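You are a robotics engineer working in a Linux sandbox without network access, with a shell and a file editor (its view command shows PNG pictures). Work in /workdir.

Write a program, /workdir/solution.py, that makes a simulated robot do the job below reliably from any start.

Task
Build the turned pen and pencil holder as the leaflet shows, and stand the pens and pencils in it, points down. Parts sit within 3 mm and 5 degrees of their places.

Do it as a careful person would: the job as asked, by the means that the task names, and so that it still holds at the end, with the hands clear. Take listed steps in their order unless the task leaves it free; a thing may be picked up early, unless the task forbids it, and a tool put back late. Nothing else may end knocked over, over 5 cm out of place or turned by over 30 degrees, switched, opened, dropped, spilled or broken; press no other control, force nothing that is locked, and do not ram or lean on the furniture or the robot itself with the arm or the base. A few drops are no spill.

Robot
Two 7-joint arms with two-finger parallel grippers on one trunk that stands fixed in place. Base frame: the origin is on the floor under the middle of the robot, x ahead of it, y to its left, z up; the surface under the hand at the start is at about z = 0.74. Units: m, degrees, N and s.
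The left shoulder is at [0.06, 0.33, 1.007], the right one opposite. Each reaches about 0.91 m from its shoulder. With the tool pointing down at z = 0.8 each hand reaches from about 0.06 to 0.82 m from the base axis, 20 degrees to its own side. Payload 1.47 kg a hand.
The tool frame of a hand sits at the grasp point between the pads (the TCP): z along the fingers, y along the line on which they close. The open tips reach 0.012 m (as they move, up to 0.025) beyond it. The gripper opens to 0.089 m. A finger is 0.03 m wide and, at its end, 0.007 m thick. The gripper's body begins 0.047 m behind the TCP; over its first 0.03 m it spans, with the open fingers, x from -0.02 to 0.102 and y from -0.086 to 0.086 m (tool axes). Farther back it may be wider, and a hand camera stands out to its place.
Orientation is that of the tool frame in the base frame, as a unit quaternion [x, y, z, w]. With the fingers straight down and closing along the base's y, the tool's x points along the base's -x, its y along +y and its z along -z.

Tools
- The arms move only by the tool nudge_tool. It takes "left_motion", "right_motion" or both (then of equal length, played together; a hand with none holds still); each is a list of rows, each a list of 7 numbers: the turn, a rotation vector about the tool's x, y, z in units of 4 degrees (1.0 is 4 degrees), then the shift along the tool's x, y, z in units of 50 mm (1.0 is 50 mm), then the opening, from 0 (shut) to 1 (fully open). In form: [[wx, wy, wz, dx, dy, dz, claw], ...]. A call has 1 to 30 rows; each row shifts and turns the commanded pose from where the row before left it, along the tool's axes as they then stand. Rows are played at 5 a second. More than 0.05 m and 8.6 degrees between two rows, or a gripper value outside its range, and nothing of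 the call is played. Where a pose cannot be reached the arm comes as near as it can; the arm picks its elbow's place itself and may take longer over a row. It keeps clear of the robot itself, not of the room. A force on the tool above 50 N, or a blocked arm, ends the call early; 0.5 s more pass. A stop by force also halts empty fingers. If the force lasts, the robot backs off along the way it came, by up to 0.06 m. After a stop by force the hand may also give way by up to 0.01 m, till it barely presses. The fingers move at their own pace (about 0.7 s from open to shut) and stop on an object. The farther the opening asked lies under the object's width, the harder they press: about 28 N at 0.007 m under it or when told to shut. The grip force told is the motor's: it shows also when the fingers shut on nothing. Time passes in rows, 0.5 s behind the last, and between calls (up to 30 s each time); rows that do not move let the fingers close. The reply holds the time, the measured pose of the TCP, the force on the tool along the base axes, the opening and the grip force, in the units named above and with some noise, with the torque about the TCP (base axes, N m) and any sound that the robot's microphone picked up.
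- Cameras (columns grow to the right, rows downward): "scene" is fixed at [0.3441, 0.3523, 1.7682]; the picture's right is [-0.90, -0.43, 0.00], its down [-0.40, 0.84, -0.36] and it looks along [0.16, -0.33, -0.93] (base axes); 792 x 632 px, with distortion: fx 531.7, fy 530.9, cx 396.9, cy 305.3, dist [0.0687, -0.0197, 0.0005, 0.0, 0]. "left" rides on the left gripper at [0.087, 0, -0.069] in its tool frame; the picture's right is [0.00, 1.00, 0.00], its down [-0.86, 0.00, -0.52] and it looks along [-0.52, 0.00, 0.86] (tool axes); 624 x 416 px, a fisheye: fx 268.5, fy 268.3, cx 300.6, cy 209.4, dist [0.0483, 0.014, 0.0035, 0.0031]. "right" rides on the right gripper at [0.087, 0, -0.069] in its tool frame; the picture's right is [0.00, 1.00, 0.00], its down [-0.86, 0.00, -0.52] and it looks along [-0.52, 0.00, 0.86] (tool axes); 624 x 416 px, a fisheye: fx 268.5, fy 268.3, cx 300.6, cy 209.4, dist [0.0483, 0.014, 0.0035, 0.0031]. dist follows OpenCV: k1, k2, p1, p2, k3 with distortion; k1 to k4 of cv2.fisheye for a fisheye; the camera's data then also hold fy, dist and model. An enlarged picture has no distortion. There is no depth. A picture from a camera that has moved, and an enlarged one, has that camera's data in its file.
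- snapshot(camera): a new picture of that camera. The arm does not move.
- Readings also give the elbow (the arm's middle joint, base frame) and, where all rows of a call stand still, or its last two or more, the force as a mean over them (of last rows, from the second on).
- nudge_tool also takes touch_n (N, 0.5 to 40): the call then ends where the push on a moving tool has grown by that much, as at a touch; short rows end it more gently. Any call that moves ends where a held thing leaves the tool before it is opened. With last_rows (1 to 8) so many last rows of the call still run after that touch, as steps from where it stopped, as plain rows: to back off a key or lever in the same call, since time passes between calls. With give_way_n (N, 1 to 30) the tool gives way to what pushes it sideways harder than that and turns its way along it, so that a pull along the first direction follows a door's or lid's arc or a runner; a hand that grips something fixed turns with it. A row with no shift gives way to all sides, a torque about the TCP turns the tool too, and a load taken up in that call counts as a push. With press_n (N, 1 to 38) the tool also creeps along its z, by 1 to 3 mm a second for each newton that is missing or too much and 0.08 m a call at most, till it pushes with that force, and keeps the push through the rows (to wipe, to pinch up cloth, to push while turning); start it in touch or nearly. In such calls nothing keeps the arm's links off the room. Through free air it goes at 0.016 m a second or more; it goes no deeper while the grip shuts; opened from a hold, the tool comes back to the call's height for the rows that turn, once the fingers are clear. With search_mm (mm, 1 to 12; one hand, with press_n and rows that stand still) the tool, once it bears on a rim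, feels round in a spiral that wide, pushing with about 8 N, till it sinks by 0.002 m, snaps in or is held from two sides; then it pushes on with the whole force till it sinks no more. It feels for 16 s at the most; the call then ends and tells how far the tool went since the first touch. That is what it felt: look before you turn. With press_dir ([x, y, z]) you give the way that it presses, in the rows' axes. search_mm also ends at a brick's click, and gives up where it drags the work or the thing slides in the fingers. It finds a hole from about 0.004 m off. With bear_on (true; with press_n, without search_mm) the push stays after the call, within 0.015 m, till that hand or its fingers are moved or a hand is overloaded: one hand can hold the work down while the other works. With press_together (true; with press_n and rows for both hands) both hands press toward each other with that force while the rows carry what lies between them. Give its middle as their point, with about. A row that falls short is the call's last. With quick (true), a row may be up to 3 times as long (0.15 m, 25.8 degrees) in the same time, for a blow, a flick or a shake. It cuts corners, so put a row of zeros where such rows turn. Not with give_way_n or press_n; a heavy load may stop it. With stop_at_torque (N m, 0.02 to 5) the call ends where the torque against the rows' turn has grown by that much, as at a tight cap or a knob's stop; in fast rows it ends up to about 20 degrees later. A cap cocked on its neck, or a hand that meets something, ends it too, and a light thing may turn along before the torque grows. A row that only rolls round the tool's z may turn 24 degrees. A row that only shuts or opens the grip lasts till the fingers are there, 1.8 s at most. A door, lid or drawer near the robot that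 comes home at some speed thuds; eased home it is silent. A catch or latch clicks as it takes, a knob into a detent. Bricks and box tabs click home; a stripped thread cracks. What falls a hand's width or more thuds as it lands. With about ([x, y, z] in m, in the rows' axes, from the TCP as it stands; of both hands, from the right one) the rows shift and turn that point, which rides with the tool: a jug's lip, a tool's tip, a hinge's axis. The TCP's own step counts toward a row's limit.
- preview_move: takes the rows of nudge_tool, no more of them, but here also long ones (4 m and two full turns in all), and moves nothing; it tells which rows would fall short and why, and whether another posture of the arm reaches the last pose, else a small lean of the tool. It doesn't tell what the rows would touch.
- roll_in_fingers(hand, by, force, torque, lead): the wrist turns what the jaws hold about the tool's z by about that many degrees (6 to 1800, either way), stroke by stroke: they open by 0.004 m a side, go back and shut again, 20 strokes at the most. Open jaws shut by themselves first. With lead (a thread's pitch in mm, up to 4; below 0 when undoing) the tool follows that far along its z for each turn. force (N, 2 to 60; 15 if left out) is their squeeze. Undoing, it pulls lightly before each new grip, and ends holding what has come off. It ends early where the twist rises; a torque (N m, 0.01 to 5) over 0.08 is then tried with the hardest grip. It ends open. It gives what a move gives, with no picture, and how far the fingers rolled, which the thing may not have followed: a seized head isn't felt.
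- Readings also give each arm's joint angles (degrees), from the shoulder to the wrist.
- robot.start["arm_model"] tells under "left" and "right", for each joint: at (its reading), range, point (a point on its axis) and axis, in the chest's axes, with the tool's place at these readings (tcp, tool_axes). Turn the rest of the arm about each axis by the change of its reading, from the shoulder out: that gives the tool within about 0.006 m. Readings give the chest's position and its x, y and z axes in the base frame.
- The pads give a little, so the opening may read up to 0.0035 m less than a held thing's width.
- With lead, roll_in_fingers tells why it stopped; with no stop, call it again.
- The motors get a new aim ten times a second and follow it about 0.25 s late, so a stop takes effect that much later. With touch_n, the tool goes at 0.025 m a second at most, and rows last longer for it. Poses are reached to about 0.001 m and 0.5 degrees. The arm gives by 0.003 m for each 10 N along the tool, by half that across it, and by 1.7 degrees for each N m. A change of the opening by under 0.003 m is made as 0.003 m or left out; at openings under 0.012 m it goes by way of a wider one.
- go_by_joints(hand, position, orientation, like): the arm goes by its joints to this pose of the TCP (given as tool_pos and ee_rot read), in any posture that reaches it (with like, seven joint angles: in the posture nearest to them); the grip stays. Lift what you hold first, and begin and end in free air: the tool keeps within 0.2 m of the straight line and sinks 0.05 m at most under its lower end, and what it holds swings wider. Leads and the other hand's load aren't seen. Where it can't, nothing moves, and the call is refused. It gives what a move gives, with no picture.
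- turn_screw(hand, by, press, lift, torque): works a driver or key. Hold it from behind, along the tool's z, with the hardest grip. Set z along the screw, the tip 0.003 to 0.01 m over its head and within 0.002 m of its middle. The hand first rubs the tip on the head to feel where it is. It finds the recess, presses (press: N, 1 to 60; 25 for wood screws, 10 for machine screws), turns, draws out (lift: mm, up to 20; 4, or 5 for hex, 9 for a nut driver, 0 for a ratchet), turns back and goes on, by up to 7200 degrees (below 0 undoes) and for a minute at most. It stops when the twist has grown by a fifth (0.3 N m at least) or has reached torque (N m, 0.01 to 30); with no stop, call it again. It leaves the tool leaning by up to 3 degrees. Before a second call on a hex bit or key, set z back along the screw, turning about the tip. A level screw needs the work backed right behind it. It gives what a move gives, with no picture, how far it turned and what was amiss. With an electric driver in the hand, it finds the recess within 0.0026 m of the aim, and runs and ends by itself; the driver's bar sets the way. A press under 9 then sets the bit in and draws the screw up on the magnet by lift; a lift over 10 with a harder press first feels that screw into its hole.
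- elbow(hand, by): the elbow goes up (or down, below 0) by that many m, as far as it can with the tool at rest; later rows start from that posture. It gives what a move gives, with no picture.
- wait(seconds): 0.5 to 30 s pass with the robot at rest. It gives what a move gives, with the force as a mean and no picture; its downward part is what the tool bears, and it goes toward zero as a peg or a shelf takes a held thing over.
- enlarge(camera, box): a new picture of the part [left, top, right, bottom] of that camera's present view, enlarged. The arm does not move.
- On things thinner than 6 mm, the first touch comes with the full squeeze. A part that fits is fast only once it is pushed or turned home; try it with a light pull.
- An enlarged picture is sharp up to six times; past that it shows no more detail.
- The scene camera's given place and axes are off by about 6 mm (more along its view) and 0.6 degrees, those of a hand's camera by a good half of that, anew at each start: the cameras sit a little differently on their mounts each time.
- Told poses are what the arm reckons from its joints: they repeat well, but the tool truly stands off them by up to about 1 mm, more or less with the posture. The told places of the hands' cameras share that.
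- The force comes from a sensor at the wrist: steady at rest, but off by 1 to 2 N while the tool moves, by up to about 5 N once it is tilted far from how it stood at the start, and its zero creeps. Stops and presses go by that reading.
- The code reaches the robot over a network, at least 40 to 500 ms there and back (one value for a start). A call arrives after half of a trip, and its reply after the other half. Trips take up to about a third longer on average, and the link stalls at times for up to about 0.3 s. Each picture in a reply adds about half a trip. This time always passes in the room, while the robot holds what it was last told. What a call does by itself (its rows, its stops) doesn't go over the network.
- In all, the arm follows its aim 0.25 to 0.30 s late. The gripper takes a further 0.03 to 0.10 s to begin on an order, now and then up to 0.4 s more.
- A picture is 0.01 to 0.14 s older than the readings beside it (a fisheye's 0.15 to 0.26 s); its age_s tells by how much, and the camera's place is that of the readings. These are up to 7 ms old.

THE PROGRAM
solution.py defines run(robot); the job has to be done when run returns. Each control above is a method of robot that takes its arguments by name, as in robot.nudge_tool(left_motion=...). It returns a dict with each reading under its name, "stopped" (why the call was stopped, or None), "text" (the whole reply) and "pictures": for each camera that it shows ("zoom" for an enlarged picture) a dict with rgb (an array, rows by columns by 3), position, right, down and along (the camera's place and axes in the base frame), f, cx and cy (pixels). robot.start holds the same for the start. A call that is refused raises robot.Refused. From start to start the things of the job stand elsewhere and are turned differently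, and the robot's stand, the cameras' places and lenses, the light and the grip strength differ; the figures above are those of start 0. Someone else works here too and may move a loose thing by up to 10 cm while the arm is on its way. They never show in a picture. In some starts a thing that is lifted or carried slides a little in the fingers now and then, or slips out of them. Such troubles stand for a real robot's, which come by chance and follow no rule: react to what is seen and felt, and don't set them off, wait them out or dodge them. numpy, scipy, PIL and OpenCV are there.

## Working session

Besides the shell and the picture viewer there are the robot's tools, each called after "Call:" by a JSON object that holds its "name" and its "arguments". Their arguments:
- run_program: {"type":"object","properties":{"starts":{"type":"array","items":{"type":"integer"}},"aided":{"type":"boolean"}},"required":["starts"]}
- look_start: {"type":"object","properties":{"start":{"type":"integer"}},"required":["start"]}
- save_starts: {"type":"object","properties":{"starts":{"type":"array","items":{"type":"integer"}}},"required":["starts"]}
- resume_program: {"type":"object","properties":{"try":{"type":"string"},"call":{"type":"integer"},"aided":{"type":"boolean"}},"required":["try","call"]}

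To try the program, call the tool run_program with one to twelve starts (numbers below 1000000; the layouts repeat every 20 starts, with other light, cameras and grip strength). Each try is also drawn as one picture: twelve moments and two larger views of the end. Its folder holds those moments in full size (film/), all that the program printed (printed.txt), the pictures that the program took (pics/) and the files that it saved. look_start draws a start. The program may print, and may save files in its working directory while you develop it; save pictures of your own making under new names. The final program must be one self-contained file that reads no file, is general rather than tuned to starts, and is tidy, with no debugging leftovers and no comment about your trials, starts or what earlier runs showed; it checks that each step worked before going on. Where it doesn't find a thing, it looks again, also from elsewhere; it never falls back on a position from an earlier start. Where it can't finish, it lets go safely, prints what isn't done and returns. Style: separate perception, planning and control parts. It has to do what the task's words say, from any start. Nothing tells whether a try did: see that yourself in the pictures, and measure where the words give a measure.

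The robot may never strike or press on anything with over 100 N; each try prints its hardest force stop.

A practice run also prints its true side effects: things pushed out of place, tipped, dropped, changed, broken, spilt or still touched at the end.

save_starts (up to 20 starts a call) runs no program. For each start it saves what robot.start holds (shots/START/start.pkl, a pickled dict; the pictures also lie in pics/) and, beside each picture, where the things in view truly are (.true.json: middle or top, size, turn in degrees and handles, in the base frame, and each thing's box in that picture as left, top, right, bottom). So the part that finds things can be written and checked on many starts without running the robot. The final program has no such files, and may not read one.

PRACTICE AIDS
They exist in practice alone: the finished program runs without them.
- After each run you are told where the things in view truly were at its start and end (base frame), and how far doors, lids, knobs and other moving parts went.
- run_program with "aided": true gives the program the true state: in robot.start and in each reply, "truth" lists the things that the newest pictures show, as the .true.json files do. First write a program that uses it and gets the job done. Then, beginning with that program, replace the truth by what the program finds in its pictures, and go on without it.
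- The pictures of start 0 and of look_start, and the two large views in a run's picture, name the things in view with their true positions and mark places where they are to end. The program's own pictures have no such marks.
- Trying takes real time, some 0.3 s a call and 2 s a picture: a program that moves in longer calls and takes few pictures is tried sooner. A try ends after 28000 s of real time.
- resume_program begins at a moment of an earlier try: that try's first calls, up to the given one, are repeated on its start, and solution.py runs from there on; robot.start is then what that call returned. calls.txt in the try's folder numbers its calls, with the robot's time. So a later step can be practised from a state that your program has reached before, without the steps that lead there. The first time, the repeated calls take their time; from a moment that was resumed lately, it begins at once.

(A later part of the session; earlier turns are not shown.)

```bash
cd /workdir && sed -n 1480,2003p solution.py
```

```text
        for first in range(0, len(path) - 1, 28):
            part = path[first:first + 29]
            rows = [self.row(hand, a, b) for a, b in zip(part, part[1:])] + [self.row(hand)] * 2
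            if not self.arrived(hand, part[-1], self.call("nudge_tool", **{f"{hand}_motion": rows}, **options)):
                return False
        if not (in_touch or options):
            self.aims[hand] = self.aims[hand].toward(self.tool(hand), 0.4)
        return True

    def shift(self, hand, way, stride=10.0, **options):
        return self.follow(hand, [self.aims[hand].shifted(way)], stride, **options)

    def swing(self, hand, legs):
        """Goes by the joints through these (tool pose, posture) pairs. False if it was stopped."""
        for goal, posture in legs:
            reply = self.call("go_by_joints", hand=hand, position=goal.p.tolist(), like=np.degrees(posture).tolist(),
                              orientation=Rotation.from_matrix(goal.R).as_quat().tolist())
            if not self.arrived(hand, goal, reply):
                if reply["stopped"] or not self.arrived(hand, goal, self.call("wait", seconds=0.5)):
                    return False
        self.call("wait", seconds=0.5)
        return True

    def set_opening(self, hand, opening):
        self.asked_opening[hand] = opening
        self.call("nudge_tool", **{f"{hand}_motion": [self.row(hand)] * 3})

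    def view(self, hand, picture, blockers):
        return View(picture, self.eye(hand), [(Gripper(self.opening(hand)), self.tool(hand)), *blockers])

    def wide_view(self, hand):
        return self.view(hand, self.call("snapshot", camera=hand)["pictures"][hand], ())

    def close_picture(self, hand, points):
        """An enlarged picture that holds these points, as far as the camera sees them."""
        lens = self.lenses[hand]
        pixels = np.clip(lens.project(self.eye(hand).inverse()(points)), 0, lens.size)
        middle, half = (pixels.min(0) + pixels.max(0)) / 2, max(np.ptp(pixels, axis=0).max() / 2, 45)
        middle = np.clip(middle, 20, lens.size - 20)
        box = np.r_[np.maximum(middle - half, 0), np.minimum(middle + half, lens.size)]
        return self.call("enlarge", camera=hand, box=[int(v) for v in box])["pictures"]["zoom"]

    def close_view(self, hand, shape, pose, margin, blockers=()):
        """An enlarged view of a solid with a margin (mm) round it."""
        rims = [circle(shape.radius + margin, z, count=12)[0] for z in (-margin / 2, shape.height + margin / 2)]
        return self.view(hand, self.close_picture(hand, pose(np.concatenate(rims) * MM)), blockers)


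class Scout:
    """Finds the things with the hand cameras, from wherever the hands are, and keeps the world up to date."""
    SEEN, SURE = 0.35, 0.48   # qualities of a fit

    def __init__(self, rig, world):
        self.rig, self.world = rig, world

    def calibrate(self, hand):
        """Finds out from its own fingers how the camera sits on the hand."""
        rig, shots = self.rig, []
        for opening in (22, 54, Gripper.FULL_OPENING):
            rig.set_opening(hand, opening)
            outline = Gripper(opening).silhouette()[0]
            around = np.concatenate([outline + 0.01 * side * axis for axis in (X, Y) for side in (1, -1)])
            shots.append((rig.close_picture(hand, rig.tool(hand)(around)), rig.opening(hand)))
        fit = calibrate_mount(rig.mounts[hand], shots)
        if fit.quality > 0.2:
            rig.mounts[hand] = fit.pose

    def sight(self, hand, shape, pose):
        """From 0 to 1, how good a sight this hand's camera has of a solid."""
        rims = [circle(shape.radius, z, count=12)[0] for z in (shape.height / 2, shape.height)]
        points = pose(np.concatenate(rims) * MM)
        eye, lens = self.rig.eye(hand), self.rig.lenses[hand]
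        pixels = lens.project(eye.inverse()(points))
        seen = ((pixels > 0) & (pixels < lens.size * [1, 0.88])).all(1)
        for solid, place in [(Gripper(self.rig.opening(hand)), self.rig.tool(hand)), *self.world.solids()]:
            seen &= ~solid.hides(place, points, eye.p) | (level_distance(place.p, pose.p) < 0.02)
        return seen.mean() * unit(eye.p - pose.p)[2]

    def cameras_for(self, shape, pose):
        """The hands whose cameras see a solid, the best first."""
        sights = {hand: self.sight(hand, shape, pose) for hand in HANDS}
        ranked = sorted(HANDS, key=sights.get, reverse=True)
        return [hand for hand in ranked if sights[hand] >= 0.5 * sights[ranked[0]]]

    def close_view(self, shape, pose, hand=None):
        return self.rig.close_view(hand or self.cameras_for(shape, pose)[0], shape, pose, 20, self.world.solids())

    def find_leaflet(self, table):
        pose = table.search(standing_pattern(LEAFLET), range(-30, 31, 3), near=((0.9, 0), 400))[0][1]
        self.world.things.append(Thing(LEAFLET, locate(table.views, LEAFLET.shape, pose, (8, 15, 0), (0, 0, 2)).pose))

    def find_holder(self, table):
        """Finds the base again, with all that has been built on it."""
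        base = self.world.one(BASE)
        for _, pose in table.search(standing_pattern(BASE), range(0, 180, 10), count=3, near=(base.pose.p, 150)):
            pose = upright(pose.p, base.pose.yaw + wrap(pose.yaw - base.pose.yaw, 180))
            view = self.close_view(BASE.shape, pose)
            view.blockers[1:] = [(t.kind.shape, pose @ base.pose.inverse() @ t.pose)
                                 for t in self.world.things if t.placed and t is not base]
            fit = locate([view], BASE.shape, pose, (10, 10, 1.5), (0, 0, 9))
            if fit.quality > self.SEEN:
                return self.world.move_assembly(base, fit.pose)

    def find_racked(self, table):
        """Finds the rack and the pens that stand in it. Where their colours leave a doubt, it looks closely."""
        world, rack = self.world, self.world.one(RACK)
        places = [(score, kind, pose) for kind in (PEN, PENCIL)
                  for score, pose in table.search(standing_pattern(kind), count=6, apart=25)]
        places.sort(key=lambda place: -place[0])
        guess = rack.pose if rack else places[0][2]
        pose = table.search(standing_pattern(RACK), range(0, 180, 4), near=(guess.p, 150))[0][1]
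        world.things = [t for t in world.things if t is not rack]
        rack = Thing(RACK, locate(table.views, RACK.shape, pose, (8, 8, 0), (0, 0, 3)).pose)
        world.things.append(rack)
        holes = [upright(rack.pose(np.array([x, 0, RACK.shape.FLOOR]) * MM)) for x in RACK.shape.HOLES]
        for score, kind, pose in places:
            hole = next((hole for hole in holes if level_distance(hole.p, pose.p) < 0.015), None)
            if hole and score > 0.3 and kind in world.missing():
                colour = score + table.support(kind, hole, [(RACK.shape, rack.pose)])
                views = (self.close_view(kind.shape, hole, hand) for hand in self.cameras_for(kind.shape, hole))
                if colour > 0.65 or any(refine([view], kind, hole, 7).quality > self.SURE for view in views):
                    world.things.append(Thing(kind, hole))
                    holes.remove(hole)

    def find_standing(self, table):
        """Finds the missing parts that stand upright on the table."""
        world, close_views, found = self.world, [], []
        for kind in (kind for kind in world.missing() if not kind.slender):
            yaws = range(0, 180, 10) if kind is BASE else (0,)
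            places = table.search(standing_pattern(kind), yaws, count=5, apart=50)
            places = [(score, pose) for score, pose in places if not world.occupied(pose.p)]
            for score, pose in places:
                if score < max(0.3, 0.7 * places[0][0]):
                    break
                view = next((view for place, radius, view in close_views
                             if level_distance(place, pose.p) < 0.015 and radius >= kind.shape.radius), None)
                if view is None:
                    view = self.close_view(kind.shape, pose)
                    close_views.append((pose.p, kind.shape.radius, view))
                fit = recognise([view], kind, pose, kind in world.last_seen)
                found.append((fit.quality + 0.3 * score, kind, fit))
        for _, kind, fit in sorted(found, key=lambda entry: -entry[0]):
            believed = fit.quality > (self.SEEN if kind is BASE else self.SURE)
            if believed and not world.one(kind) and not world.occupied(fit.pose.p):
                world.things.append(Thing(kind, fit.pose, placed=kind is BASE))

    def admit(self, table, kind, poses, least_quality):
        """Takes a part into the world if a close look shows it at about one of these poses."""
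        world, found = self.world, []
        for hand in self.cameras_for(kind.shape, poses[0]):
            view = self.close_view(kind.shape, poses[0], hand)
            fit = recognise_fallen([view], kind, [world.settled(kind, pose) for pose in poses])
            colour = table.support(kind, fit.pose, world.solids())
            if fit.quality > least_quality and colour > (0.3 if kind.slender else 0.1) and world.can_be(kind, fit.pose):
                found.append((fit.quality + 0.5 * colour, fit.pose))
        if found:
            pose = max(found, key=lambda entry: entry[0])[1]
            thing = Thing(kind, pose.shifted(Z * max(TABLE + kind.shape.depth(pose) - pose.p[2], 0)))
            thing.placed = world.is_seated(thing)
            world.things.append(thing)
        return bool(found)

    def find_fallen(self, table):
        """Finds the missing parts however they lie, also on their seats."""
        world = self.world
        for kind in dict.fromkeys(STEPS):
            rejected = []
            while kind in world.missing() and len(rejected) < 3:
                score, poses = table.search_fallen(kind, world.things + rejected, world.last_seen.get(kind, 0.6 * X))
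                if score < 0.12:
                    break
                if not self.admit(table, kind, poses, np.clip(0.9 - score, self.SEEN, self.SURE)):
                    rejected.append(Thing(kind, poses[0]))
            for seat in world.seats(kind):
                if kind in world.missing():
                    self.admit(table, kind, [seat], self.SURE)

    def take_stock(self, views):
        """Looks for all that is missing from the world."""
        table, world = TableMap(views), self.world
        if not world.one(LEAFLET):
            self.find_leaflet(table)
        if world.one(BASE):
            self.find_holder(table)
        self.find_racked(table)
        self.find_standing(table)
        self.find_fallen(table)

    def look_at(self, hand, thing, shift):
        """The thing's pose in a new enlarged picture, where it is within shift mm of its known one."""
        view = self.rig.close_view(hand, thing.kind.shape, thing.pose, shift + 4, self.world.solids(thing))
        fit = refine([view], thing.kind, thing.pose, shift)
        if fit.quality < self.SEEN:
            raise Setback(f"the {thing.kind.name} isn't where it was expected")
        return fit.pose

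    def look_at_holder(self, hand, member):
        """Corrects the holder's place, and that of one member within it. A member that is amiss counts as lost."""
        world, base = self.world, self.world.one(BASE)
        try:
            pose = self.look_at(hand, member, 8)
            if pose.lean > 3:
                raise Setback(f"the {member.kind.name} sits askew")
        except Setback:
            if member is not base:
                world.lose(member, member.middle)
            raise
        world.move_assembly(member, pose)
        if member is not base:
            with suppress(Setback):
                world.move_assembly(base, self.look_at(hand, base, 4))
            member.pose = pose

    def look_at_load(self, hand, thing, grip):
        """Corrects the grip by what the camera shows between the fingers."""
        tool = self.rig.tool(hand)
        level = upright(tool.p, heading(tool.R[:, 1]) - 90)
        view = self.rig.close_view(hand, thing.kind.shape, tool @ grip.pose, 12)
        view.change_frame(level)
        hand_pose = level.inverse() @ tool
        fit = fit_load(view, thing.kind, hand_pose @ grip.pose, hand_pose(Z * 0.01))
        if fit.quality < self.SEEN:
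            raise Setback(f"the {thing.kind.name} doesn't sit well in the fingers")
        grip.pose, thing.pose = hand_pose.inverse() @ fit.pose, level @ fit.pose


@dataclass
class Load:
    """What a hand holds, how, and where it was taken from."""
    thing: Thing
    grip: Grip
    origin: Pose


class Job:
    """Does the steps of the leaflet in their order. After a setback it frees the hands, looks round and goes on."""
    LOOKOUTS = (0.42, 0.47, 0), (0.50, 0.20, -10)   # x, y and azimuth of the left hand; the right one mirrors it
    FURTHER_LOOKOUTS = (0.36, 0.25, -20), (0.60, 0.32, 10), (0.68, 0.22, -10), (0.52, 0.52, 25), (0.58, 0.18, 0)
    LOOKOUT_HEIGHT, LOOKOUT_TILT = 1.10, 30
    MOST_ATTEMPTS, MOST_MOVES = 10, 90   # for one part, and in all

    def __init__(self, robot):
        self.rig, self.world = Rig(robot), World()
        self.scout, self.planner = Scout(self.rig, self.world), Planner(robot.start, self.world)
        self.further_lookouts = itertools.cycle(self.FURTHER_LOOKOUTS)
        self.loads, self.attempts = {}, Counter()

    # ---- Getting about -----------------------------------------------------------------------------------------------

    def lookout(self, hand, x, y, azimuth):
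        side = 1 if hand == "left" else -1
        return Pose((x, side * y, self.LOOKOUT_HEIGHT), leaning_tool(side * azimuth, self.LOOKOUT_TILT))

    def check_load(self, hand):
        if hand in self.loads and not self.rig.holds(hand):
            raise Setback(f"the {self.loads[hand].thing.kind.name} has slipped out of the fingers")

    def expect(self, hand, arrived, where):
        self.check_load(hand)
        if not arrived:
            raise Setback(f"the {hand} hand was held up {where}")

    def travel(self, hand, goal):
        rig, load = self.rig, self.loads.get(hand)
        if np.linalg.norm(rig.tool(hand).p - goal.p) > 3 * MM or rig.tool(hand).angle_to(goal) > 2:
            carried = (load.thing, load.grip) if load else ()
            legs = self.planner.route(hand, rig.posture(hand), goal, rig.opening(hand), *carried)
            self.expect(hand, rig.swing(hand, legs), "on its way")

    def park(self, hand):
        self.travel(hand, self.lookout(hand, *self.LOOKOUTS[0]))

    def prepare(self):
        """Brings the arms into their working posture and calibrates the cameras."""
        for hand in HANDS:
            home = self.lookout(hand, *self.LOOKOUTS[0])
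            self.expect(hand, self.rig.swing(hand, [(home, self.planner.arms[hand].solve([home])[0][0])]), "on its way")
        for hand in HANDS:
            self.scout.calibrate(hand)

    def survey(self):
        """Finds all loose things anew, from further places if some are missing."""
        views = []
        for spots in self.LOOKOUTS, itertools.islice(self.further_lookouts, 2):
            for spot in spots:
                for hand in HANDS:
                    self.travel(hand, self.lookout(hand, *spot))
                views += [self.rig.wide_view(hand) for hand in HANDS]
            self.world.things = [t for t in self.world.things if t.placed or t.kind in (RACK, LEAFLET)]
            self.scout.take_stock(views)
            if not self.world.missing():
                break
        self.world.current = True

    # ---- Taking ------------------------------------------------------------------------------------------------------

    def reach_for(self, plan):
        """Brings the open fingers round the thing, steered by two looks at it."""
        rig, hand, thing = self.rig, plan.hand, plan.thing
        thing.pose = plan.station.tool @ plan.grip.pose
        rig.set_opening(hand, plan.grip.opening)
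        self.travel(hand, plan.station.tool.shifted(Z * HOVER))
        thing.pose = self.scout.look_at(hand, thing, 10)
        goal = thing.pose @ plan.grip.pose.inverse()
        between_pads = unit(Z - goal.R[2, 1] * goal.R[:, 1])
        rig.follow(hand, [goal.shifted(between_pads * HOVER * 0.8)])
        if not rig.follow(hand, [goal], 5, touch_n=6) and np.linalg.norm(rig.tool(hand).p - goal.p) > 4 * MM:
            raise Setback(f"the fingers met something beside the {thing.kind.name}")
        thing.pose = self.scout.look_at(hand, thing, 3)
        if thing.kind.slender and not thing.stands:
            rig.shift(hand, -Z * 5 * MM, 1, touch_n=3)
            rig.follow(hand, [rig.tool(hand).shifted(Z * 0.5 * MM)], in_touch=True)

    def grasp(self, plan):
        rig, hand, thing = self.rig, plan.hand, plan.thing
        self.reach_for(plan)
        rig.set_opening(hand, max(plan.grip.width - 9, 0))
        if abs(rig.opening(hand) - plan.grip.width) > 3:
            raise Setback(f"the fingers missed the {thing.kind.name}")
        held = centred(rig.tool(hand).inverse() @ thing.pose)
        self.loads[hand] = Load(thing, replace(plan.grip, pose=held), thing.pose)

    def take(self, plan):
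        self.park(other_hand(plan.hand))
        self.grasp(plan)
        rise = max(self.planner.rise(plan.thing, plan.thing.pose), 0.02)
        self.expect(plan.hand, self.rig.shift(plan.hand, Z * rise), "when lifting")

    def release(self, hand):
        load = self.loads.pop(hand)
        load.thing.pose = self.rig.tool(hand) @ load.grip.pose
        self.rig.set_opening(hand, load.grip.release)

    def station_for(self, hand, targets):
        load = self.loads[hand]
        station = self.planner.settings(hand, load.thing, [load.grip], targets)[0]
        if station is None:
            raise Setback(f"the {load.thing.kind.name} can't be set down as it is held")
        return station

    def hand_over(self, giver):
        """Holds a pen upright and lets the other hand take it by its top; returns that hand."""
        rig, world, load = self.rig, self.world, self.loads[giver]
        self.scout.look_at_load(giver, load.thing, load.grip)
        offering = self.planner.offering(giver, load.thing, load.grip)
        if offering is None:
            raise Setback(f"the {load.thing.kind.name} can't be held up")
        self.travel(giver, offering)
        load.thing.pose = rig.tool(giver) @ load.grip.pose
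        plan = self.planner.take_over(load.thing, giver, rig.tool(giver))
        if plan is None:
            raise Setback(f"the other hand can't take the {load.thing.kind.name}")
        with world.supposing(world.things + [Thing(HAND, rig.tool(giver))]):
            self.grasp(plan)
        self.release(giver)
        self.expect(giver, rig.shift(giver, -Planner.DRAW_BACK * rig.tool(giver).R[:, 2], 20), "when drawing back")
        self.park(giver)
        return plan.hand

    # ---- Setting down ------------------------------------------------------------------------------------------------

    def lower(self, hand, goal, stride):
        """Lowers the load to the goal by at most stride mm at a time, and gives way to what pushes it aside.

        False if it sticks on the way."""
        rig, idle = self.rig, self.rig.force(hand)
        for _ in range(40):
            push, off = rig.force(hand) - idle, rig.tool(hand).p - goal.p
            if off[2] < 0.7 * MM or push[2] > (1.5 if off[2] < 2 * MM else 7):
                break
            aside = 0.35 * MM * push if np.hypot(*push[:2]) > 1.2 else -0.6 * off
            step = min(off[2], (2.5 if push[2] > 1 else stride) * MM)
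            self.expect(hand, rig.shift(hand, aside * (1, 1, 0) - Z * step, 5, in_touch=True), "when lowering")
        if (rig.force(hand) - idle)[2] > 1.5:
            rig.follow(hand, [rig.tool(hand)], in_touch=True)
        return rig.tool(hand).p[2] - goal.p[2] < 2 * MM

    def set_down(self, hand, targets):
        """Puts the load down at one of these poses away from the holder."""
        rig, thing = self.rig, self.loads[hand].thing
        goal = self.station_for(hand, targets).tool
        above = goal.shifted(Z * max(self.planner.rise(thing, goal @ self.loads[hand].grip.pose), HOVER))
        self.travel(hand, above)
        if rig.follow(hand, [goal.shifted(Z * 0.006)], 5, touch_n=4):
            self.lower(hand, goal.shifted(-Z * 0.004), 2)
        elif rig.tool(hand).p[2] > goal.p[2] + 0.02:
            rig.follow(hand, [above])
            raise Setback(f"the {thing.kind.name} met something on its way down")
        self.check_load(hand)
        self.release(hand)
        rig.shift(hand, Z * HOVER)

    def stand_off(self, hand, goal):
        """A pose short of the goal from which the camera sees the support past the load."""
        load = self.loads[hand]
        tool = goal.shifted(Z * self.planner.rise(load.thing, goal @ load.grip.pose)
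                            + np.cross(goal.R[:, 1], Z) * (load.thing.kind.shape.radius + 35) * MM)
        gripper, spheres = Gripper(load.grip.width), self.world.spheres(load.thing)
        while clearance(tool, gripper, spheres, (load.thing.kind.shape, load.grip.pose)) < Planner.CARRY_GAP:
            tool = tool.shifted(Z * 0.01)
        return tool

    def fit_in(self, hand):
        """Sets the load on its seat, and checks that it sits there."""
        rig, world, load = self.rig, self.world, self.loads[hand]
        thing, grip, kind = load.thing, load.grip, load.thing.kind
        self.scout.look_at_load(hand, thing, grip)
        station, support = self.station_for(hand, self.planner.seat_targets(kind)), world.support(kind)
        target = station.tool @ grip.pose
        lift = Z * (target.p[2] - world.nearest_seat(kind, target).p[2])
        self.travel(hand, self.stand_off(hand, station.tool))
        self.scout.look_at_load(hand, thing, grip)
        self.scout.look_at_holder(hand, support)
        seat = world.nearest_seat(kind, target)
        target = seat.shifted(lift)
        mouth = support.pose.p[2] + (TOP.shape.FACE if kind.slender else support.kind.shape.height) * MM
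        entry, goal = Z * (mouth - target.p[2]), target @ grip.pose.inverse()
        over = Pose([*goal.p[:2], rig.aims[hand].p[2]], goal.R)
        self.expect(hand, rig.follow(hand, [over, goal.shifted(entry + Z * 0.008)], 15), "over the holder")
        self.scout.look_at_load(hand, thing, grip)
        goal = target @ grip.pose.inverse()
        self.expect(hand, rig.follow(hand, [goal.shifted(entry + Z * 0.003)]), "over the holder")
        stages = [(goal.shifted(entry - Z * 0.02), 5), (goal, 15)] if kind.slender else [(goal, 3)]
        if not all(self.lower(hand, *stage) for stage in stages):
            rig.follow(hand, [over])
            raise Setback(f"the {kind.name} doesn't go home")
        self.check_load(hand)
        self.release(hand)
        rig.shift(hand, Z * HOVER)
        thing.pose = seat
        thing.pose = self.scout.look_at(hand, thing, 3)
        if not world.is_seated(thing):
            raise Setback(f"the {kind.name} doesn't sit right")
        thing.placed = True

    # ---- The job -----------------------------------------------------------------------------------------------------

    def advance(self, kind):
        """Makes one move toward getting a part of this kind seated."""
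        loose = sorted(self.world.all(kind, placed=False), key=lambda t: (not t.stands, t.pose.p[0]))
        if not loose:
            raise Setback(f"the {kind.name} can't be found")
        plan = next(filter(None, map(self.planner.plan, loose)), None) or self.planner.make_way(loose[0])
        if plan is None:
            raise Setback(f"the {kind.name} can't be reached")
        self.planner.failed.append(plan)
        self.take(plan)
        if plan.purpose == MOVE:
            self.set_down(plan.hand, plan.targets)
            self.world.current = False
        else:
            self.fit_in(self.hand_over(plan.hand) if plan.purpose == HAND_OVER else plan.hand)
            self.attempts[kind] = 0
        self.planner.failed.pop()

    def put_back(self, hand):
        """Sets the load down where it came from or on a free spot; failing that, right below the hand."""
        rig, load = self.rig, self.loads[hand]
        choices = [resting_poses(load.thing.kind, spot, lean) for _, lean in ways_to_move(load.thing)
                   for spot in self.world.free_spots(load.thing)]
        if load.origin.lean < 8 and load.origin.p[2] < TABLE + 0.012:
            choices.insert(0, attitudes(load.thing.kind, load.origin))
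        for targets in choices:
            with suppress(Setback):
                self.park(other_hand(hand))
                return self.set_down(hand, targets)
            if not rig.holds(hand):
                return None
        rig.shift(hand, Z * (TABLE - rig.tool(hand).p[2]), 5, touch_n=4)
        return self.release(hand)

    def free_hands(self):
        """Gets both hands empty and away from the things."""
        rig = self.rig
        if len(self.loads) == 2 and all(map(rig.holds, HANDS)):
            self.release(next(iter(self.loads)))
        for hand in sorted(HANDS, key=lambda hand: hand in self.loads and rig.holds(hand)):
            if hand in self.loads and rig.holds(hand):
                self.put_back(hand)
            if hand in self.loads:
                self.world.lose(self.loads.pop(hand).thing, rig.tool(hand).p)
            if rig.holds(hand):
                rig.set_opening(hand, min(rig.opening(hand) + 8, Gripper.FULL_OPENING))
            rig.shift(hand, Z * np.clip(self.LOOKOUT_HEIGHT - rig.tool(hand).p[2], 0, HOVER))

    @contextmanager
    def recovering(self):
        """Catches a setback, or a computation that fails on what the pictures show, and frees the hands."""
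        try:
            yield
        except (Setback, ValueError, cv2.error) as setback:
            print(f"Setback: {setback}.")
            self.world.current = False
            with suppress(Setback):
                self.free_hands()

    def next_kind(self):
        """The first part that is still to be seated, has its support in place and hasn't been given up; or None."""
        world = self.world
        if not world.current:
            self.survey()
        if not world.one(BASE) and self.attempts[BASE] < self.MOST_ATTEMPTS:
            return BASE
        return next((k for k in world.undone() if world.support(k) and self.attempts[k] < self.MOST_ATTEMPTS), None)

    def build(self):
        with self.recovering():
            self.prepare()
        for _ in range(self.MOST_MOVES):
            with self.recovering():
                kind = self.next_kind()
                if kind is None:
                    break
                self.attempts[kind] += 1
                self.advance(kind)
        for hand in HANDS:
            with self.recovering():
                self.park(hand)
        undone = ", ".join(kind.name for kind in self.world.undone())
        print(f"Not in place: {undone}." if undone else "The holder is built and the pens and pencils stand in it.")


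def run(robot):
    Job(robot).build()
```

```bash
cd /workdir && sed -i 's/\btrials\b/guesses/g' src/20_perception.py && python3 dev/build.py final && awk 'length>120 {print FILENAME": "FNR}' solution.py; grep -n "guesses" solution.py; python3 -m pyflakes solution.py 2>&1 | head; python3 -c "import ast;ast.parse(open('solution.py').read());print('ok')"; for d in runs/030_*; do echo $d; grep -h "END" $d/printed.txt $d/trace.txt 2>/dev/null | cut -c1-300; done
```

```text
528:    guesses = rng.uniform(-1, 1, (2500, 6)) * spread
529:    guesses[0] = 0
534:        index = np.clip((guesses @ motion.T + reach) / (bins[1] - bins[0]) + 0.5, 0, len(bins) - 1).astype(int)
535:        leaders = guesses[np.argsort(-support[np.arange(len(motion)), index].mean(1))[:25]]
536:        guesses = np.concatenate([leaders, np.repeat(leaders, 30, 0) + rng.normal(size=(750, 6)) * spread * share])
python3.13: No module named pyflakes
ok
runs/030_start104
END cup  0.8/23 waln 0.8/47 tall 0.4/67 red  0.7/88 groo 0.7/102 dril 1.0/119 y-1 pape 1.0/17 t92/0 g100/1 t92/0 g100/1 t92/1 g100/0
runs/030_start86
END cup  0.5/23 waln 0.8/47 tall 0.8/67 red  0.8/88 groo 0.5/102 dril 0.5/119 y0 pape 1.4/17 t92/0 g100/0 t92/0 g100/0 t92/0 g100/0
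runs/030_start92
END cup  1.3/23 waln 0.5/47 tall 0.5/67 red  0.5/88 groo 0.5/102 dril 1.3/119 y1 pape 0.9/17 t92/0 g100/1 t92/0 g100/1 t92/0 g100/1
runs/030_start94
END cup  0.0/23 waln 0.0/47 tall 0.0/67 red  0.0/88 groo 0.0/102 dril 1.4/119 y-1 pape 0.0/17 t92/0 g100/1 t92/0 g100/1 t92/1 g100/1
runs/030_start96
END cup  0.6/23 waln 0.6/47 tall 0.7/67 red  0.8/88 groo 0.7/102 dril 0.7/119 y-1 pape 0.8/17 t92/2 g100/1 t92/1 g100/0 t92/1 g100/1
runs/030_start99
END cup  0.7/23 waln 0.4/47 tall 0.4/67 red  0.4/88 groo 1.8/102 dril 0.4/119 y0 pape 0.6/17 t92/1 g100/1 t92/0 g100/1 t92/1 g100/1
```

Call:
{"name": "run_program", "arguments": {"starts": [120,121,122,123,124,125,126,127,128,129], "aided": false}}

```text
start 120: the program ran to its end; ended at 683 s after 517 calls; force stops 0; side effects: none; picture: runs/031_start120/film.png
truly, at the start (base frame, m): desk base middle [0.594, -0.001, 0.75], turned -93.0 degrees; cup foot middle [0.575, 0.192, 0.76], turned 80.0 degrees; walnut band middle [0.702, 0.379, 0.748], turned 139.0 degrees; tall maple ring middle [0.717, 0.221, 0.757], turned -96.0 degrees; red band middle [0.433, 0.389, 0.748], turned 44.0 degrees; grooved cup rim middle [0.406, 0.056, 0.751], turned 76.0 degrees; drilled top middle [0.504, -0.203, 0.76], turned -49.0 degrees; paper clip dish middle [0.733, -0.133, 0.752], turned -149.0 degrees; turned pen middle [0.623, -0.256, 0.819], turned 89.0 degrees; green pencil middle [0.661, -0.255, 0.826], turned 89.0 degrees; turned pen middle [0.702, -0.257, 0.819], turned 89.0 degrees; green pencil middle [0.742, -0.256, 0.826], turned 89.0 degrees; turned pen middle [0.782, -0.259, 0.819], turned 89.0 degrees; green pencil middle [0.821, -0.259, 0.826], turned 89.0 degrees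; star knob middle [0.515, -0.465, 0.752], turned 90.0 degrees; drying block middle [0.723, -0.257, 0.765], turned -91.0 degrees
truly, at the end (base frame, m): desk base middle [0.594, -0.001, 0.75], turned -93.0 degrees; cup foot middle [0.596, 0.037, 0.773], turned 67.0 degrees; walnut band middle [0.597, 0.036, 0.797], turned 111.0 degrees; tall maple ring middle [0.597, 0.036, 0.817], turned -128.0 degrees; red band middle [0.596, 0.036, 0.838], turned 0.0 degrees; grooved cup rim middle [0.596, 0.036, 0.852], turned 68.0 degrees; drilled top middle [0.596, 0.037, 0.869], turned 27.0 degrees; paper clip dish middle [0.591, -0.053, 0.767], turned -119.0 degrees; turned pen middle [0.594, 0.015, 0.842], turned 107.0 degrees; green pencil middle [0.614, 0.025, 0.85], turned 116.0 degrees; turned pen middle [0.616, 0.046, 0.842], turned 107.0 degrees; green pencil middle [0.598, 0.057, 0.85], turned 106.0 degrees; turned pen middle [0.578, 0.048, 0.842], turned 127.0 degrees; green pencil middle [0.578, 0.027, 0.85], turned 116.0 degrees; star knob middle [0.515, -0.465, 0.752], turned 90.0 degrees; steel collar middle [0.515, -0.555, 0.745], turned 90.0 degrees
Setback: the tall maple ring isn't where it was expected.
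The holder is built and the pens and pencils stand in it.

start 121: the program ran to its end; ended at 660 s after 515 calls; force stops 0; side effects: none; picture: runs/031_start121/film.png
truly, at the start (base frame, m): desk base middle [0.578, 0.05, 0.75], turned -88.0 degrees; cup foot middle [0.501, 0.24, 0.76], turned -5.0 degrees; walnut band middle [0.729, 0.324, 0.748], turned -76.0 degrees; tall maple ring middle [0.616, 0.212, 0.757], turned 103.0 degrees; red band middle [0.477, 0.418, 0.748], turned -122.0 degrees; grooved cup rim middle [0.724, 0.071, 0.751], turned 142.0 degrees; drilled top middle [0.457, -0.18, 0.76], turned -113.0 degrees; paper clip dish middle [0.407, 0.106, 0.752], turned -132.0 degrees; turned pen middle [0.563, -0.251, 0.819], turned 119.0 degrees; green pencil middle [0.596, -0.231, 0.826], turned 119.0 degrees; turned pen middle [0.631, -0.212, 0.819], turned 119.0 degrees; green pencil middle [0.666, -0.191, 0.826], turned 119.0 degrees; turned pen middle [0.702, -0.174, 0.819], turned 119.0 degrees; green pencil middle [0.736, -0.154, 0.826], turned 119.0 degrees; star knob middle [0.515, -0.415, 0.752], turned 90.0 degrees; drying block middle [0.65, -0.202, 0.765], turned -61.0 degrees
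truly, at the end (base frame, m): desk base middle [0.578, 0.05, 0.75], turned -88.0 degrees; cup foot middle [0.577, 0.088, 0.773], turned -23.0 degrees; walnut band middle [0.577, 0.088, 0.797], turned -94.0 degrees; tall maple ring middle [0.576, 0.088, 0.817], turned 82.0 degrees; red band middle [0.577, 0.088, 0.838], turned -160.0 degrees; grooved cup rim middle [0.577, 0.088, 0.852], turned 134.0 degrees; drilled top middle [0.577, 0.088, 0.869], turned -89.0 degrees; paper clip dish middle [0.58, -0.002, 0.767], turned -140.0 degrees; turned pen middle [0.559, 0.099, 0.842], turned 148.0 degrees; green pencil middle [0.577, 0.109, 0.85], turned 145.0 degrees; turned pen middle [0.595, 0.099, 0.842], turned 148.0 degrees; green pencil middle [0.595, 0.078, 0.85], turned 148.0 degrees; turned pen middle [0.577, 0.067, 0.842], turned 146.0 degrees; green pencil middle [0.558, 0.077, 0.85], turned 151.0 degrees; star knob middle [0.515, -0.415, 0.752], turned 90.0 degrees; steel collar middle [0.515, -0.505, 0.745], turned 90.0 degrees
Setback: the tall maple ring isn't where it was expected.
The holder is built and the pens and pencils stand in it.

start 122: the program ran to its end; ended at 841 s after 543 calls; force stops 0; side effects: none; picture: runs/031_start122/film.png
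truly, at the start (base frame, m): desk base middle [0.548, 0.022, 0.75], turned -178.0 degrees; cup foot middle [0.804, 0.398, 0.76], turned -35.0 degrees; walnut band middle [0.73, 0.269, 0.748], turned -49.0 degrees; tall maple ring middle [0.602, 0.16, 0.757], turned 80.0 degrees; red band middle [0.444, 0.184, 0.748], turned -162.0 degrees; grooved cup rim middle [0.754, 0.078, 0.751], turned -65.0 degrees; drilled top middle [0.742, -0.101, 0.76], turned 43.0 degrees; paper clip dish middle [0.701, -0.298, 0.752], turned -172.0 degrees; turned pen middle [0.556, -0.208, 0.819], turned 91.0 degrees; green pencil middle [0.595, -0.206, 0.826], turned 91.0 degrees; turned pen middle [0.635, -0.206, 0.819], turned 91.0 degrees; green pencil middle [0.675, -0.203, 0.826], turned 91.0 degrees; turned pen middle [0.715, -0.204, 0.819], turned 91.0 degrees; green pencil middle [0.755, -0.203, 0.826], turned 91.0 degrees; star knob middle [0.565, -0.415, 0.752], turned 90.0 degrees; drying block middle [0.656, -0.205, 0.765], turned -89.0 degrees
truly, at the end (base frame, m): desk base middle [0.548, 0.022, 0.75], turned -178.0 degrees; cup foot middle [0.586, 0.023, 0.773], turned -74.0 degrees; walnut band middle [0.586, 0.023, 0.797], turned -67.0 degrees; tall maple ring middle [0.586, 0.023, 0.817], turned 72.0 degrees; red band middle [0.586, 0.023, 0.838], turned -178.0 degrees; grooved cup rim middle [0.587, 0.023, 0.852], turned -73.0 degrees; drilled top middle [0.587, 0.023, 0.869], turned 61.0 degrees; paper clip dish middle [0.496, 0.021, 0.767], turned -141.0 degrees; turned pen middle [0.566, 0.022, 0.842], turned 108.0 degrees; green pencil middle [0.608, 0.024, 0.85], turned 105.0 degrees; turned pen middle [0.597, 0.041, 0.842], turned 119.0 degrees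; green pencil middle [0.576, 0.041, 0.85], turned 116.0 degrees; turned pen middle [0.598, 0.005, 0.842], turned 119.0 degrees; green pencil middle [0.577, 0.005, 0.85], turned 106.0 degrees; star knob middle [0.565, -0.415, 0.752], turned 90.0 degrees; steel collar middle [0.565, -0.505, 0.745], turned 90.0 degrees
Setback: the red band isn't where it was expected.
The holder is built and the pens and pencils stand in it.

start 123: the program ran to its end; ended at 685 s after 552 calls; force stops 0; side effects: none; picture: runs/031_start123/film.png
truly, at the start (base frame, m): desk base middle [0.648, -0.031, 0.75], turned -87.0 degrees; cup foot middle [0.455, 0.026, 0.76], turned 85.0 degrees; walnut band middle [0.783, 0.354, 0.748], turned 29.0 degrees; tall maple ring middle [0.769, -0.08, 0.757], turned 89.0 degrees; red band middle [0.445, 0.34, 0.748], turned -4.0 degrees; grooved cup rim middle [0.618, 0.229, 0.751], turned -86.0 degrees; drilled top middle [0.449, -0.311, 0.76], turned 159.0 degrees; paper clip dish middle [0.574, -0.194, 0.752], turned 177.0 degrees; turned pen middle [0.584, -0.305, 0.819], turned 98.0 degrees; green pencil middle [0.622, -0.298, 0.826], turned 98.0 degrees; turned pen middle [0.662, -0.293, 0.819], turned 98.0 degrees; green pencil middle [0.702, -0.286, 0.826], turned 98.0 degrees; turned pen middle [0.741, -0.283, 0.819], turned 98.0 degrees; green pencil middle [0.781, -0.277, 0.826], turned 98.0 degrees; star knob middle [0.565, -0.465, 0.752], turned 90.0 degrees; drying block middle [0.683, -0.29, 0.765], turned -82.0 degrees
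truly, at the end (base frame, m): desk base middle [0.648, -0.031, 0.75], turned -87.0 degrees; cup foot middle [0.647, 0.007, 0.773], turned 77.0 degrees; walnut band middle [0.647, 0.007, 0.797], turned 2.0 degrees; tall maple ring middle [0.647, 0.007, 0.817], turned 104.0 degrees; red band middle [0.646, 0.007, 0.838], turned -32.0 degrees; grooved cup rim middle [0.646, 0.007, 0.852], turned -106.0 degrees; drilled top middle [0.646, 0.007, 0.869], turned 152.0 degrees; paper clip dish middle [0.65, -0.083, 0.767], turned -171.0 degrees; turned pen middle [0.664, 0.018, 0.842], turned 131.0 degrees; green pencil middle [0.628, -0.004, 0.85], turned 126.0 degrees; turned pen middle [0.628, 0.017, 0.842], turned 125.0 degrees; green pencil middle [0.645, 0.028, 0.85], turned 135.0 degrees; turned pen middle [0.647, -0.014, 0.842], turned 140.0 degrees; green pencil middle [0.664, -0.002, 0.85], turned 134.0 degrees; star knob middle [0.565, -0.465, 0.752], turned 90.0 degrees; steel collar middle [0.565, -0.555, 0.745], turned 90.0 degrees
Setback: the tall maple ring has slipped out of the fingers.
The holder is built and the pens and pencils stand in it.

start 124: the program ran to its end; ended at 744 s after 554 calls; force stops 0; side effects: none; picture: runs/031_start124/film.png
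truly, at the start (base frame, m): desk base middle [0.649, -0.137, 0.75], turned -11.0 degrees; cup foot middle [0.383, 0.15, 0.76], turned 114.0 degrees; walnut band middle [0.658, 0.15, 0.748], turned -74.0 degrees; tall maple ring middle [0.508, 0.127, 0.757], turned 159.0 degrees; red band middle [0.589, 0.278, 0.748], turned -104.0 degrees; grooved cup rim middle [0.588, 0.001, 0.751], turned 74.0 degrees; drilled top middle [0.438, -0.056, 0.76], turned 24.0 degrees; paper clip dish middle [0.404, -0.208, 0.752], turned 41.0 degrees; turned pen middle [0.624, -0.294, 0.819], turned 69.0 degrees; green pencil middle [0.661, -0.307, 0.826], turned 69.0 degrees; turned pen middle [0.698, -0.321, 0.819], turned 69.0 degrees; green pencil middle [0.736, -0.334, 0.826], turned 69.0 degrees; turned pen middle [0.773, -0.35, 0.819], turned 69.0 degrees; green pencil middle [0.81, -0.364, 0.826], turned 69.0 degrees; star knob middle [0.515, -0.515, 0.752], turned 90.0 degrees; drying block middle [0.718, -0.329, 0.765], turned -111.0 degrees
truly, at the end (base frame, m): desk base middle [0.649, -0.137, 0.75], turned -11.0 degrees; cup foot middle [0.612, -0.129, 0.773], turned 75.0 degrees; walnut band middle [0.612, -0.129, 0.797], turned -85.0 degrees; tall maple ring middle [0.612, -0.13, 0.817], turned 128.0 degrees; red band middle [0.611, -0.129, 0.838], turned -124.0 degrees; grooved cup rim middle [0.611, -0.129, 0.852], turned 62.0 degrees; drilled top middle [0.611, -0.129, 0.869], turned -12.0 degrees; paper clip dish middle [0.7, -0.147, 0.767], turned 9.0 degrees; turned pen middle [0.597, -0.145, 0.842], turned 92.0 degrees; green pencil middle [0.617, -0.149, 0.85], turned 84.0 degrees; turned pen middle [0.631, -0.134, 0.842], turned 82.0 degrees;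 green pencil middle [0.624, -0.113, 0.85], turned 74.0 degrees; turned pen middle [0.604, -0.109, 0.842], turned 81.0 degrees; green pencil middle [0.589, -0.124, 0.85], turned 74.0 degrees; star knob middle [0.515, -0.515, 0.752], turned 90.0 degrees; steel collar middle [0.515, -0.605, 0.745], turned 90.0 degrees
Setback: the red band isn't where it was expected.
The holder is built and the pens and pencils stand in it.

start 125: the program ran to its end; ended at 783 s after 621 calls; force stops 0; side effects: none; picture: runs/031_start125/film.png
truly, at the start (base frame, m): desk base middle [0.498, -0.093, 0.75], turned -172.0 degrees; cup foot middle [0.506, 0.069, 0.76], turned 82.0 degrees; walnut band middle [0.62, 0.249, 0.748], turned -128.0 degrees; tall maple ring middle [0.677, 0.121, 0.757], turned 179.0 degrees; red band middle [0.689, -0.02, 0.748], turned 96.0 degrees; grooved cup rim middle [0.705, -0.144, 0.751], turned 78.0 degrees; drilled top middle [0.639, -0.27, 0.76], turned -96.0 degrees; paper clip dish middle [0.794, -0.431, 0.752], turned 2.0 degrees; turned pen middle [0.493, -0.365, 0.819], turned 90.0 degrees; green pencil middle [0.532, -0.364, 0.826], turned 90.0 degrees; turned pen middle [0.572, -0.364, 0.819], turned 90.0 degrees; green pencil middle [0.612, -0.363, 0.826], turned 90.0 degrees; turned pen middle [0.652, -0.365, 0.819], turned 90.0 degrees; green pencil middle [0.692, -0.365, 0.826], turned 90.0 degrees; drying block middle [0.593, -0.364, 0.765], turned -90.0 degrees; star knob middle [0.565, -0.565, 0.752], turned 90.0 degrees
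truly, at the end (base frame, m): desk base middle [0.498, -0.093, 0.75], turned -172.0 degrees; cup foot middle [0.536, -0.088, 0.773], turned 70.0 degrees; walnut band middle [0.536, -0.088, 0.797], turned -161.0 degrees; tall maple ring middle [0.536, -0.089, 0.817], turned 165.0 degrees; red band middle [0.536, -0.088, 0.838], turned 83.0 degrees; grooved cup rim middle [0.535, -0.088, 0.852], turned 85.0 degrees; drilled top middle [0.535, -0.088, 0.869], turned -54.0 degrees; paper clip dish middle [0.446, -0.1, 0.767], turned -27.0 degrees; turned pen middle [0.514, -0.091, 0.842], turned 120.0 degrees; green pencil middle [0.526, -0.108, 0.85], turned 101.0 degrees; turned pen middle [0.543, -0.069, 0.842], turned 129.0 degrees; green pencil middle [0.522, -0.071, 0.85], turned 149.0 degrees; turned pen middle [0.547, -0.106, 0.842], turned 129.0 degrees; green pencil middle [0.555, -0.086, 0.85], turned 130.0 degrees; star knob middle [0.565, -0.565, 0.752], turned 90.0 degrees; drying block middle [0.593, -0.364, 0.765], turned -90.0 degrees
Setback: the tall maple ring has slipped out of the fingers.
Setback: the paper clip dish isn't where it was expected.
Setback: the paper clip dish has slipped out of the fingers.
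The holder is built and the pens and pencils stand in it.

start 126: the program ran to its end; ended at 900 s after 545 calls; force stops 0; side effects: none; picture: runs/031_start126/film.png
truly, at the start (base frame, m): desk base middle [0.663, 0.146, 0.75], turned -7.0 degrees; cup foot middle [0.538, 0.31, 0.76], turned 44.0 degrees; walnut band middle [0.725, 0.489, 0.748], turned -151.0 degrees; tall maple ring middle [0.468, 0.141, 0.757], turned -80.0 degrees; red band middle [0.539, 0.45, 0.748], turned -54.0 degrees; grooved cup rim middle [0.695, 0.308, 0.751], turned 160.0 degrees; drilled top middle [0.694, -0.062, 0.76], turned 37.0 degrees; paper clip dish middle [0.381, 0.026, 0.752], turned -26.0 degrees; turned pen middle [0.485, -0.178, 0.819], turned 88.0 degrees; green pencil middle [0.524, -0.178, 0.826], turned 88.0 degrees; turned pen middle [0.564, -0.18, 0.819], turned 88.0 degrees; green pencil middle [0.604, -0.179, 0.826], turned 88.0 degrees; turned pen middle [0.644, -0.182, 0.819], turned 88.0 degrees; green pencil middle [0.684, -0.183, 0.826], turned 88.0 degrees; steel collar middle [0.515, -0.455, 0.745], turned 90.0 degrees; padauk segment middle [0.5, -0.82, 0.751], turned -1.0 degrees
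truly, at the end (base frame, m): desk base middle [0.663, 0.146, 0.75], turned -7.0 degrees; cup foot middle [0.626, 0.151, 0.773], turned 27.0 degrees; walnut band middle [0.626, 0.151, 0.797], turned -179.0 degrees; tall maple ring middle [0.626, 0.151, 0.817], turned -86.0 degrees; red band middle [0.626, 0.151, 0.838], turned -80.0 degrees; grooved cup rim middle [0.627, 0.151, 0.852], turned 145.0 degrees; drilled top middle [0.626, 0.151, 0.869], turned 114.0 degrees; paper clip dish middle [0.715, 0.141, 0.767], turned -33.0 degrees; turned pen middle [0.648, 0.148, 0.842], turned 117.0 degrees; green pencil middle [0.639, 0.168, 0.85], turned 116.0 degrees; turned pen middle [0.614, 0.134, 0.842], turned 111.0 degrees; green pencil middle [0.635, 0.131, 0.85], turned 123.0 degrees; turned pen middle [0.618, 0.17, 0.842], turned 97.0 degrees; green pencil middle [0.605, 0.154, 0.85], turned 115.0 degrees; steel collar middle [0.515, -0.455, 0.745], turned 90.0 degrees; star knob middle [0.515, -0.365, 0.752], turned 90.0 degrees
The holder is built and the pens and pencils stand in it.

start 127: the program ran to its end; ended at 980 s after 570 calls; force stops 0; side effects: none; picture: runs/031_start127/film.png
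truly, at the start (base frame, m): desk base middle [0.57, 0.1, 0.75], turned -90.0 degrees; cup foot middle [0.39, 0.217, 0.76], turned 174.0 degrees; walnut band middle [0.594, 0.448, 0.748], turned 132.0 degrees; tall maple ring middle [0.573, 0.28, 0.757], turned -152.0 degrees; red band middle [0.451, 0.39, 0.748], turned 79.0 degrees; grooved cup rim middle [0.702, 0.19, 0.751], turned -156.0 degrees; drilled top middle [0.701, -0.049, 0.76], turned -92.0 degrees; paper clip dish middle [0.345, 0.084, 0.752], turned -34.0 degrees; turned pen middle [0.553, -0.159, 0.819], turned 64.0 degrees; green pencil middle [0.588, -0.174, 0.826], turned 64.0 degrees; turned pen middle [0.624, -0.192, 0.819], turned 64.0 degrees; green pencil middle [0.661, -0.208, 0.826], turned 64.0 degrees; turned pen middle [0.696, -0.227, 0.819], turned 64.0 degrees; green pencil middle [0.732, -0.244, 0.826], turned 64.0 degrees; steel collar middle [0.515, -0.455, 0.745], turned 90.0 degrees; padauk segment middle [0.5, -0.82, 0.751], turned -1.0 degrees
truly, at the end (base frame, m): desk base middle [0.57, 0.1, 0.75], turned -90.0 degrees; cup foot middle [0.57, 0.138, 0.773], turned 154.0 degrees; walnut band middle [0.57, 0.138, 0.797], turned 112.0 degrees; tall maple ring middle [0.57, 0.138, 0.817], turned -142.0 degrees; red band middle [0.57, 0.138, 0.838], turned 73.0 degrees; grooved cup rim middle [0.57, 0.138, 0.852], turned -133.0 degrees; drilled top middle [0.569, 0.138, 0.869], turned -90.0 degrees; paper clip dish middle [0.57, 0.048, 0.767], turned -24.0 degrees; turned pen middle [0.57, 0.117, 0.842], turned 77.0 degrees; green pencil middle [0.552, 0.127, 0.85], turned 85.0 degrees; turned pen middle [0.551, 0.148, 0.842], turned 106.0 degrees; green pencil middle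 [0.588, 0.127, 0.85], turned 85.0 degrees; turned pen middle [0.588, 0.148, 0.842], turned 108.0 degrees; green pencil middle [0.569, 0.159, 0.85], turned 73.0 degrees; steel collar middle [0.515, -0.455, 0.745], turned 90.0 degrees; star knob middle [0.515, -0.365, 0.752], turned 90.0 degrees
Setback: the red band has slipped out of the fingers.
Setback: the grooved cup rim isn't where it was expected.
The holder is built and the pens and pencils stand in it.

start 128: the program ran to its end; ended at 689 s after 491 calls; force stops 0; side effects: none; picture: runs/031_start128/film.png
truly, at the start (base frame, m): desk base middle [0.598, -0.142, 0.75], turned -85.0 degrees; cup foot middle [0.446, -0.095, 0.76], turned 171.0 degrees; walnut band middle [0.608, 0.194, 0.748], turned 27.0 degrees; tall maple ring middle [0.489, 0.041, 0.757], turned -84.0 degrees; red band middle [0.406, 0.164, 0.748], turned -81.0 degrees; grooved cup rim middle [0.725, -0.102, 0.751], turned 11.0 degrees; drilled top middle [0.457, -0.275, 0.76], turned 135.0 degrees; paper clip dish middle [0.737, -0.235, 0.752], turned -93.0 degrees; turned pen middle [0.619, -0.417, 0.819], turned 111.0 degrees; green pencil middle [0.655, -0.403, 0.826], turned 111.0 degrees; turned pen middle [0.692, -0.389, 0.819], turned 111.0 degrees; green pencil middle [0.729, -0.373, 0.826], turned 111.0 degrees; turned pen middle [0.767, -0.361, 0.819], turned 111.0 degrees; green pencil middle [0.804, -0.346, 0.826], turned 111.0 degrees; star knob middle [0.515, -0.565, 0.752], turned 90.0 degrees; steel collar middle [0.515, -0.655, 0.745], turned 90.0 degrees
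truly, at the end (base frame, m): desk base middle [0.598, -0.142, 0.75], turned -85.0 degrees; cup foot middle [0.595, -0.104, 0.773], turned -174.0 degrees; walnut band middle [0.595, -0.104, 0.797], turned 2.0 degrees; tall maple ring middle [0.596, -0.104, 0.817], turned -99.0 degrees; red band middle [0.596, -0.104, 0.838], turned -106.0 degrees; grooved cup rim middle [0.596, -0.104, 0.852], turned 7.0 degrees; drilled top middle [0.596, -0.104, 0.869], turned 155.0 degrees; paper clip dish middle [0.602, -0.193, 0.767], turned -59.0 degrees; turned pen middle [0.613, -0.092, 0.842], turned 141.0 degrees; green pencil middle [0.594, -0.082, 0.85], turned 141.0 degrees; turned pen middle [0.576, -0.095, 0.842], turned 127.0 degrees; green pencil middle [0.615, -0.113, 0.85], turned 127.0 degrees; turned pen middle [0.597, -0.125, 0.842], turned 117.0 degrees; green pencil middle [0.578, -0.116, 0.85], turned 135.0 degrees; star knob middle [0.515, -0.565, 0.752], turned 90.0 degrees; steel collar middle [0.515, -0.655, 0.745], turned 90.0 degrees
The holder is built and the pens and pencils stand in it.

start 129: the program ran to its end; ended at 710 s after 505 calls; force stops 0; side effects: none; picture: runs/031_start129/film.png
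truly, at the start (base frame, m): desk base middle [0.49, 0.045, 0.75], turned 169.0 degrees; cup foot middle [0.634, 0.237, 0.76], turned 151.0 degrees; walnut band middle [0.628, 0.399, 0.748], turned -13.0 degrees; tall maple ring middle [0.752, 0.349, 0.757], turned -101.0 degrees; red band middle [0.658, 0.123, 0.748], turned -7.0 degrees; grooved cup rim middle [0.508, 0.265, 0.751], turned -23.0 degrees; drilled top middle [0.725, -0.046, 0.76], turned -98.0 degrees; paper clip dish middle [0.487, -0.154, 0.752], turned 24.0 degrees; turned pen middle [0.58, -0.159, 0.819], turned 89.0 degrees; green pencil middle [0.618, -0.158, 0.826], turned 89.0 degrees; turned pen middle [0.659, -0.159, 0.819], turned 89.0 degrees; green pencil middle [0.699, -0.159, 0.826], turned 89.0 degrees; turned pen middle [0.739, -0.161, 0.819], turned 89.0 degrees; green pencil middle [0.778, -0.162, 0.826], turned 89.0 degrees; steel collar middle [0.565, -0.455, 0.745], turned 90.0 degrees
truly, at the end (base frame, m): desk base middle [0.49, 0.045, 0.75], turned 169.0 degrees; cup foot middle [0.528, 0.038, 0.773], turned 130.0 degrees; walnut band middle [0.528, 0.038, 0.797], turned -53.0 degrees; tall maple ring middle [0.528, 0.038, 0.817], turned -132.0 degrees; red band middle [0.528, 0.037, 0.838], turned -18.0 degrees; grooved cup rim middle [0.528, 0.038, 0.852], turned -23.0 degrees; drilled top middle [0.528, 0.038, 0.869], turned -70.0 degrees; paper clip dish middle [0.44, 0.055, 0.767], turned 13.0 degrees; turned pen middle [0.506, 0.042, 0.842], turned 111.0 degrees; green pencil middle [0.548, 0.034, 0.85], turned 114.0 degrees; turned pen middle [0.541, 0.054, 0.842], turned 112.0 degrees; green pencil middle [0.52, 0.058, 0.85], turned 116.0 degrees; turned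 pen middle [0.535, 0.018, 0.842], turned 108.0 degrees; green pencil middle [0.514, 0.022, 0.85], turned 114.0 degrees; steel collar middle [0.565, -0.455, 0.745], turned 90.0 degrees; star knob middle [0.565, -0.365, 0.752], turned 90.0 degrees
The holder is built and the pens and pencils stand in it.
```

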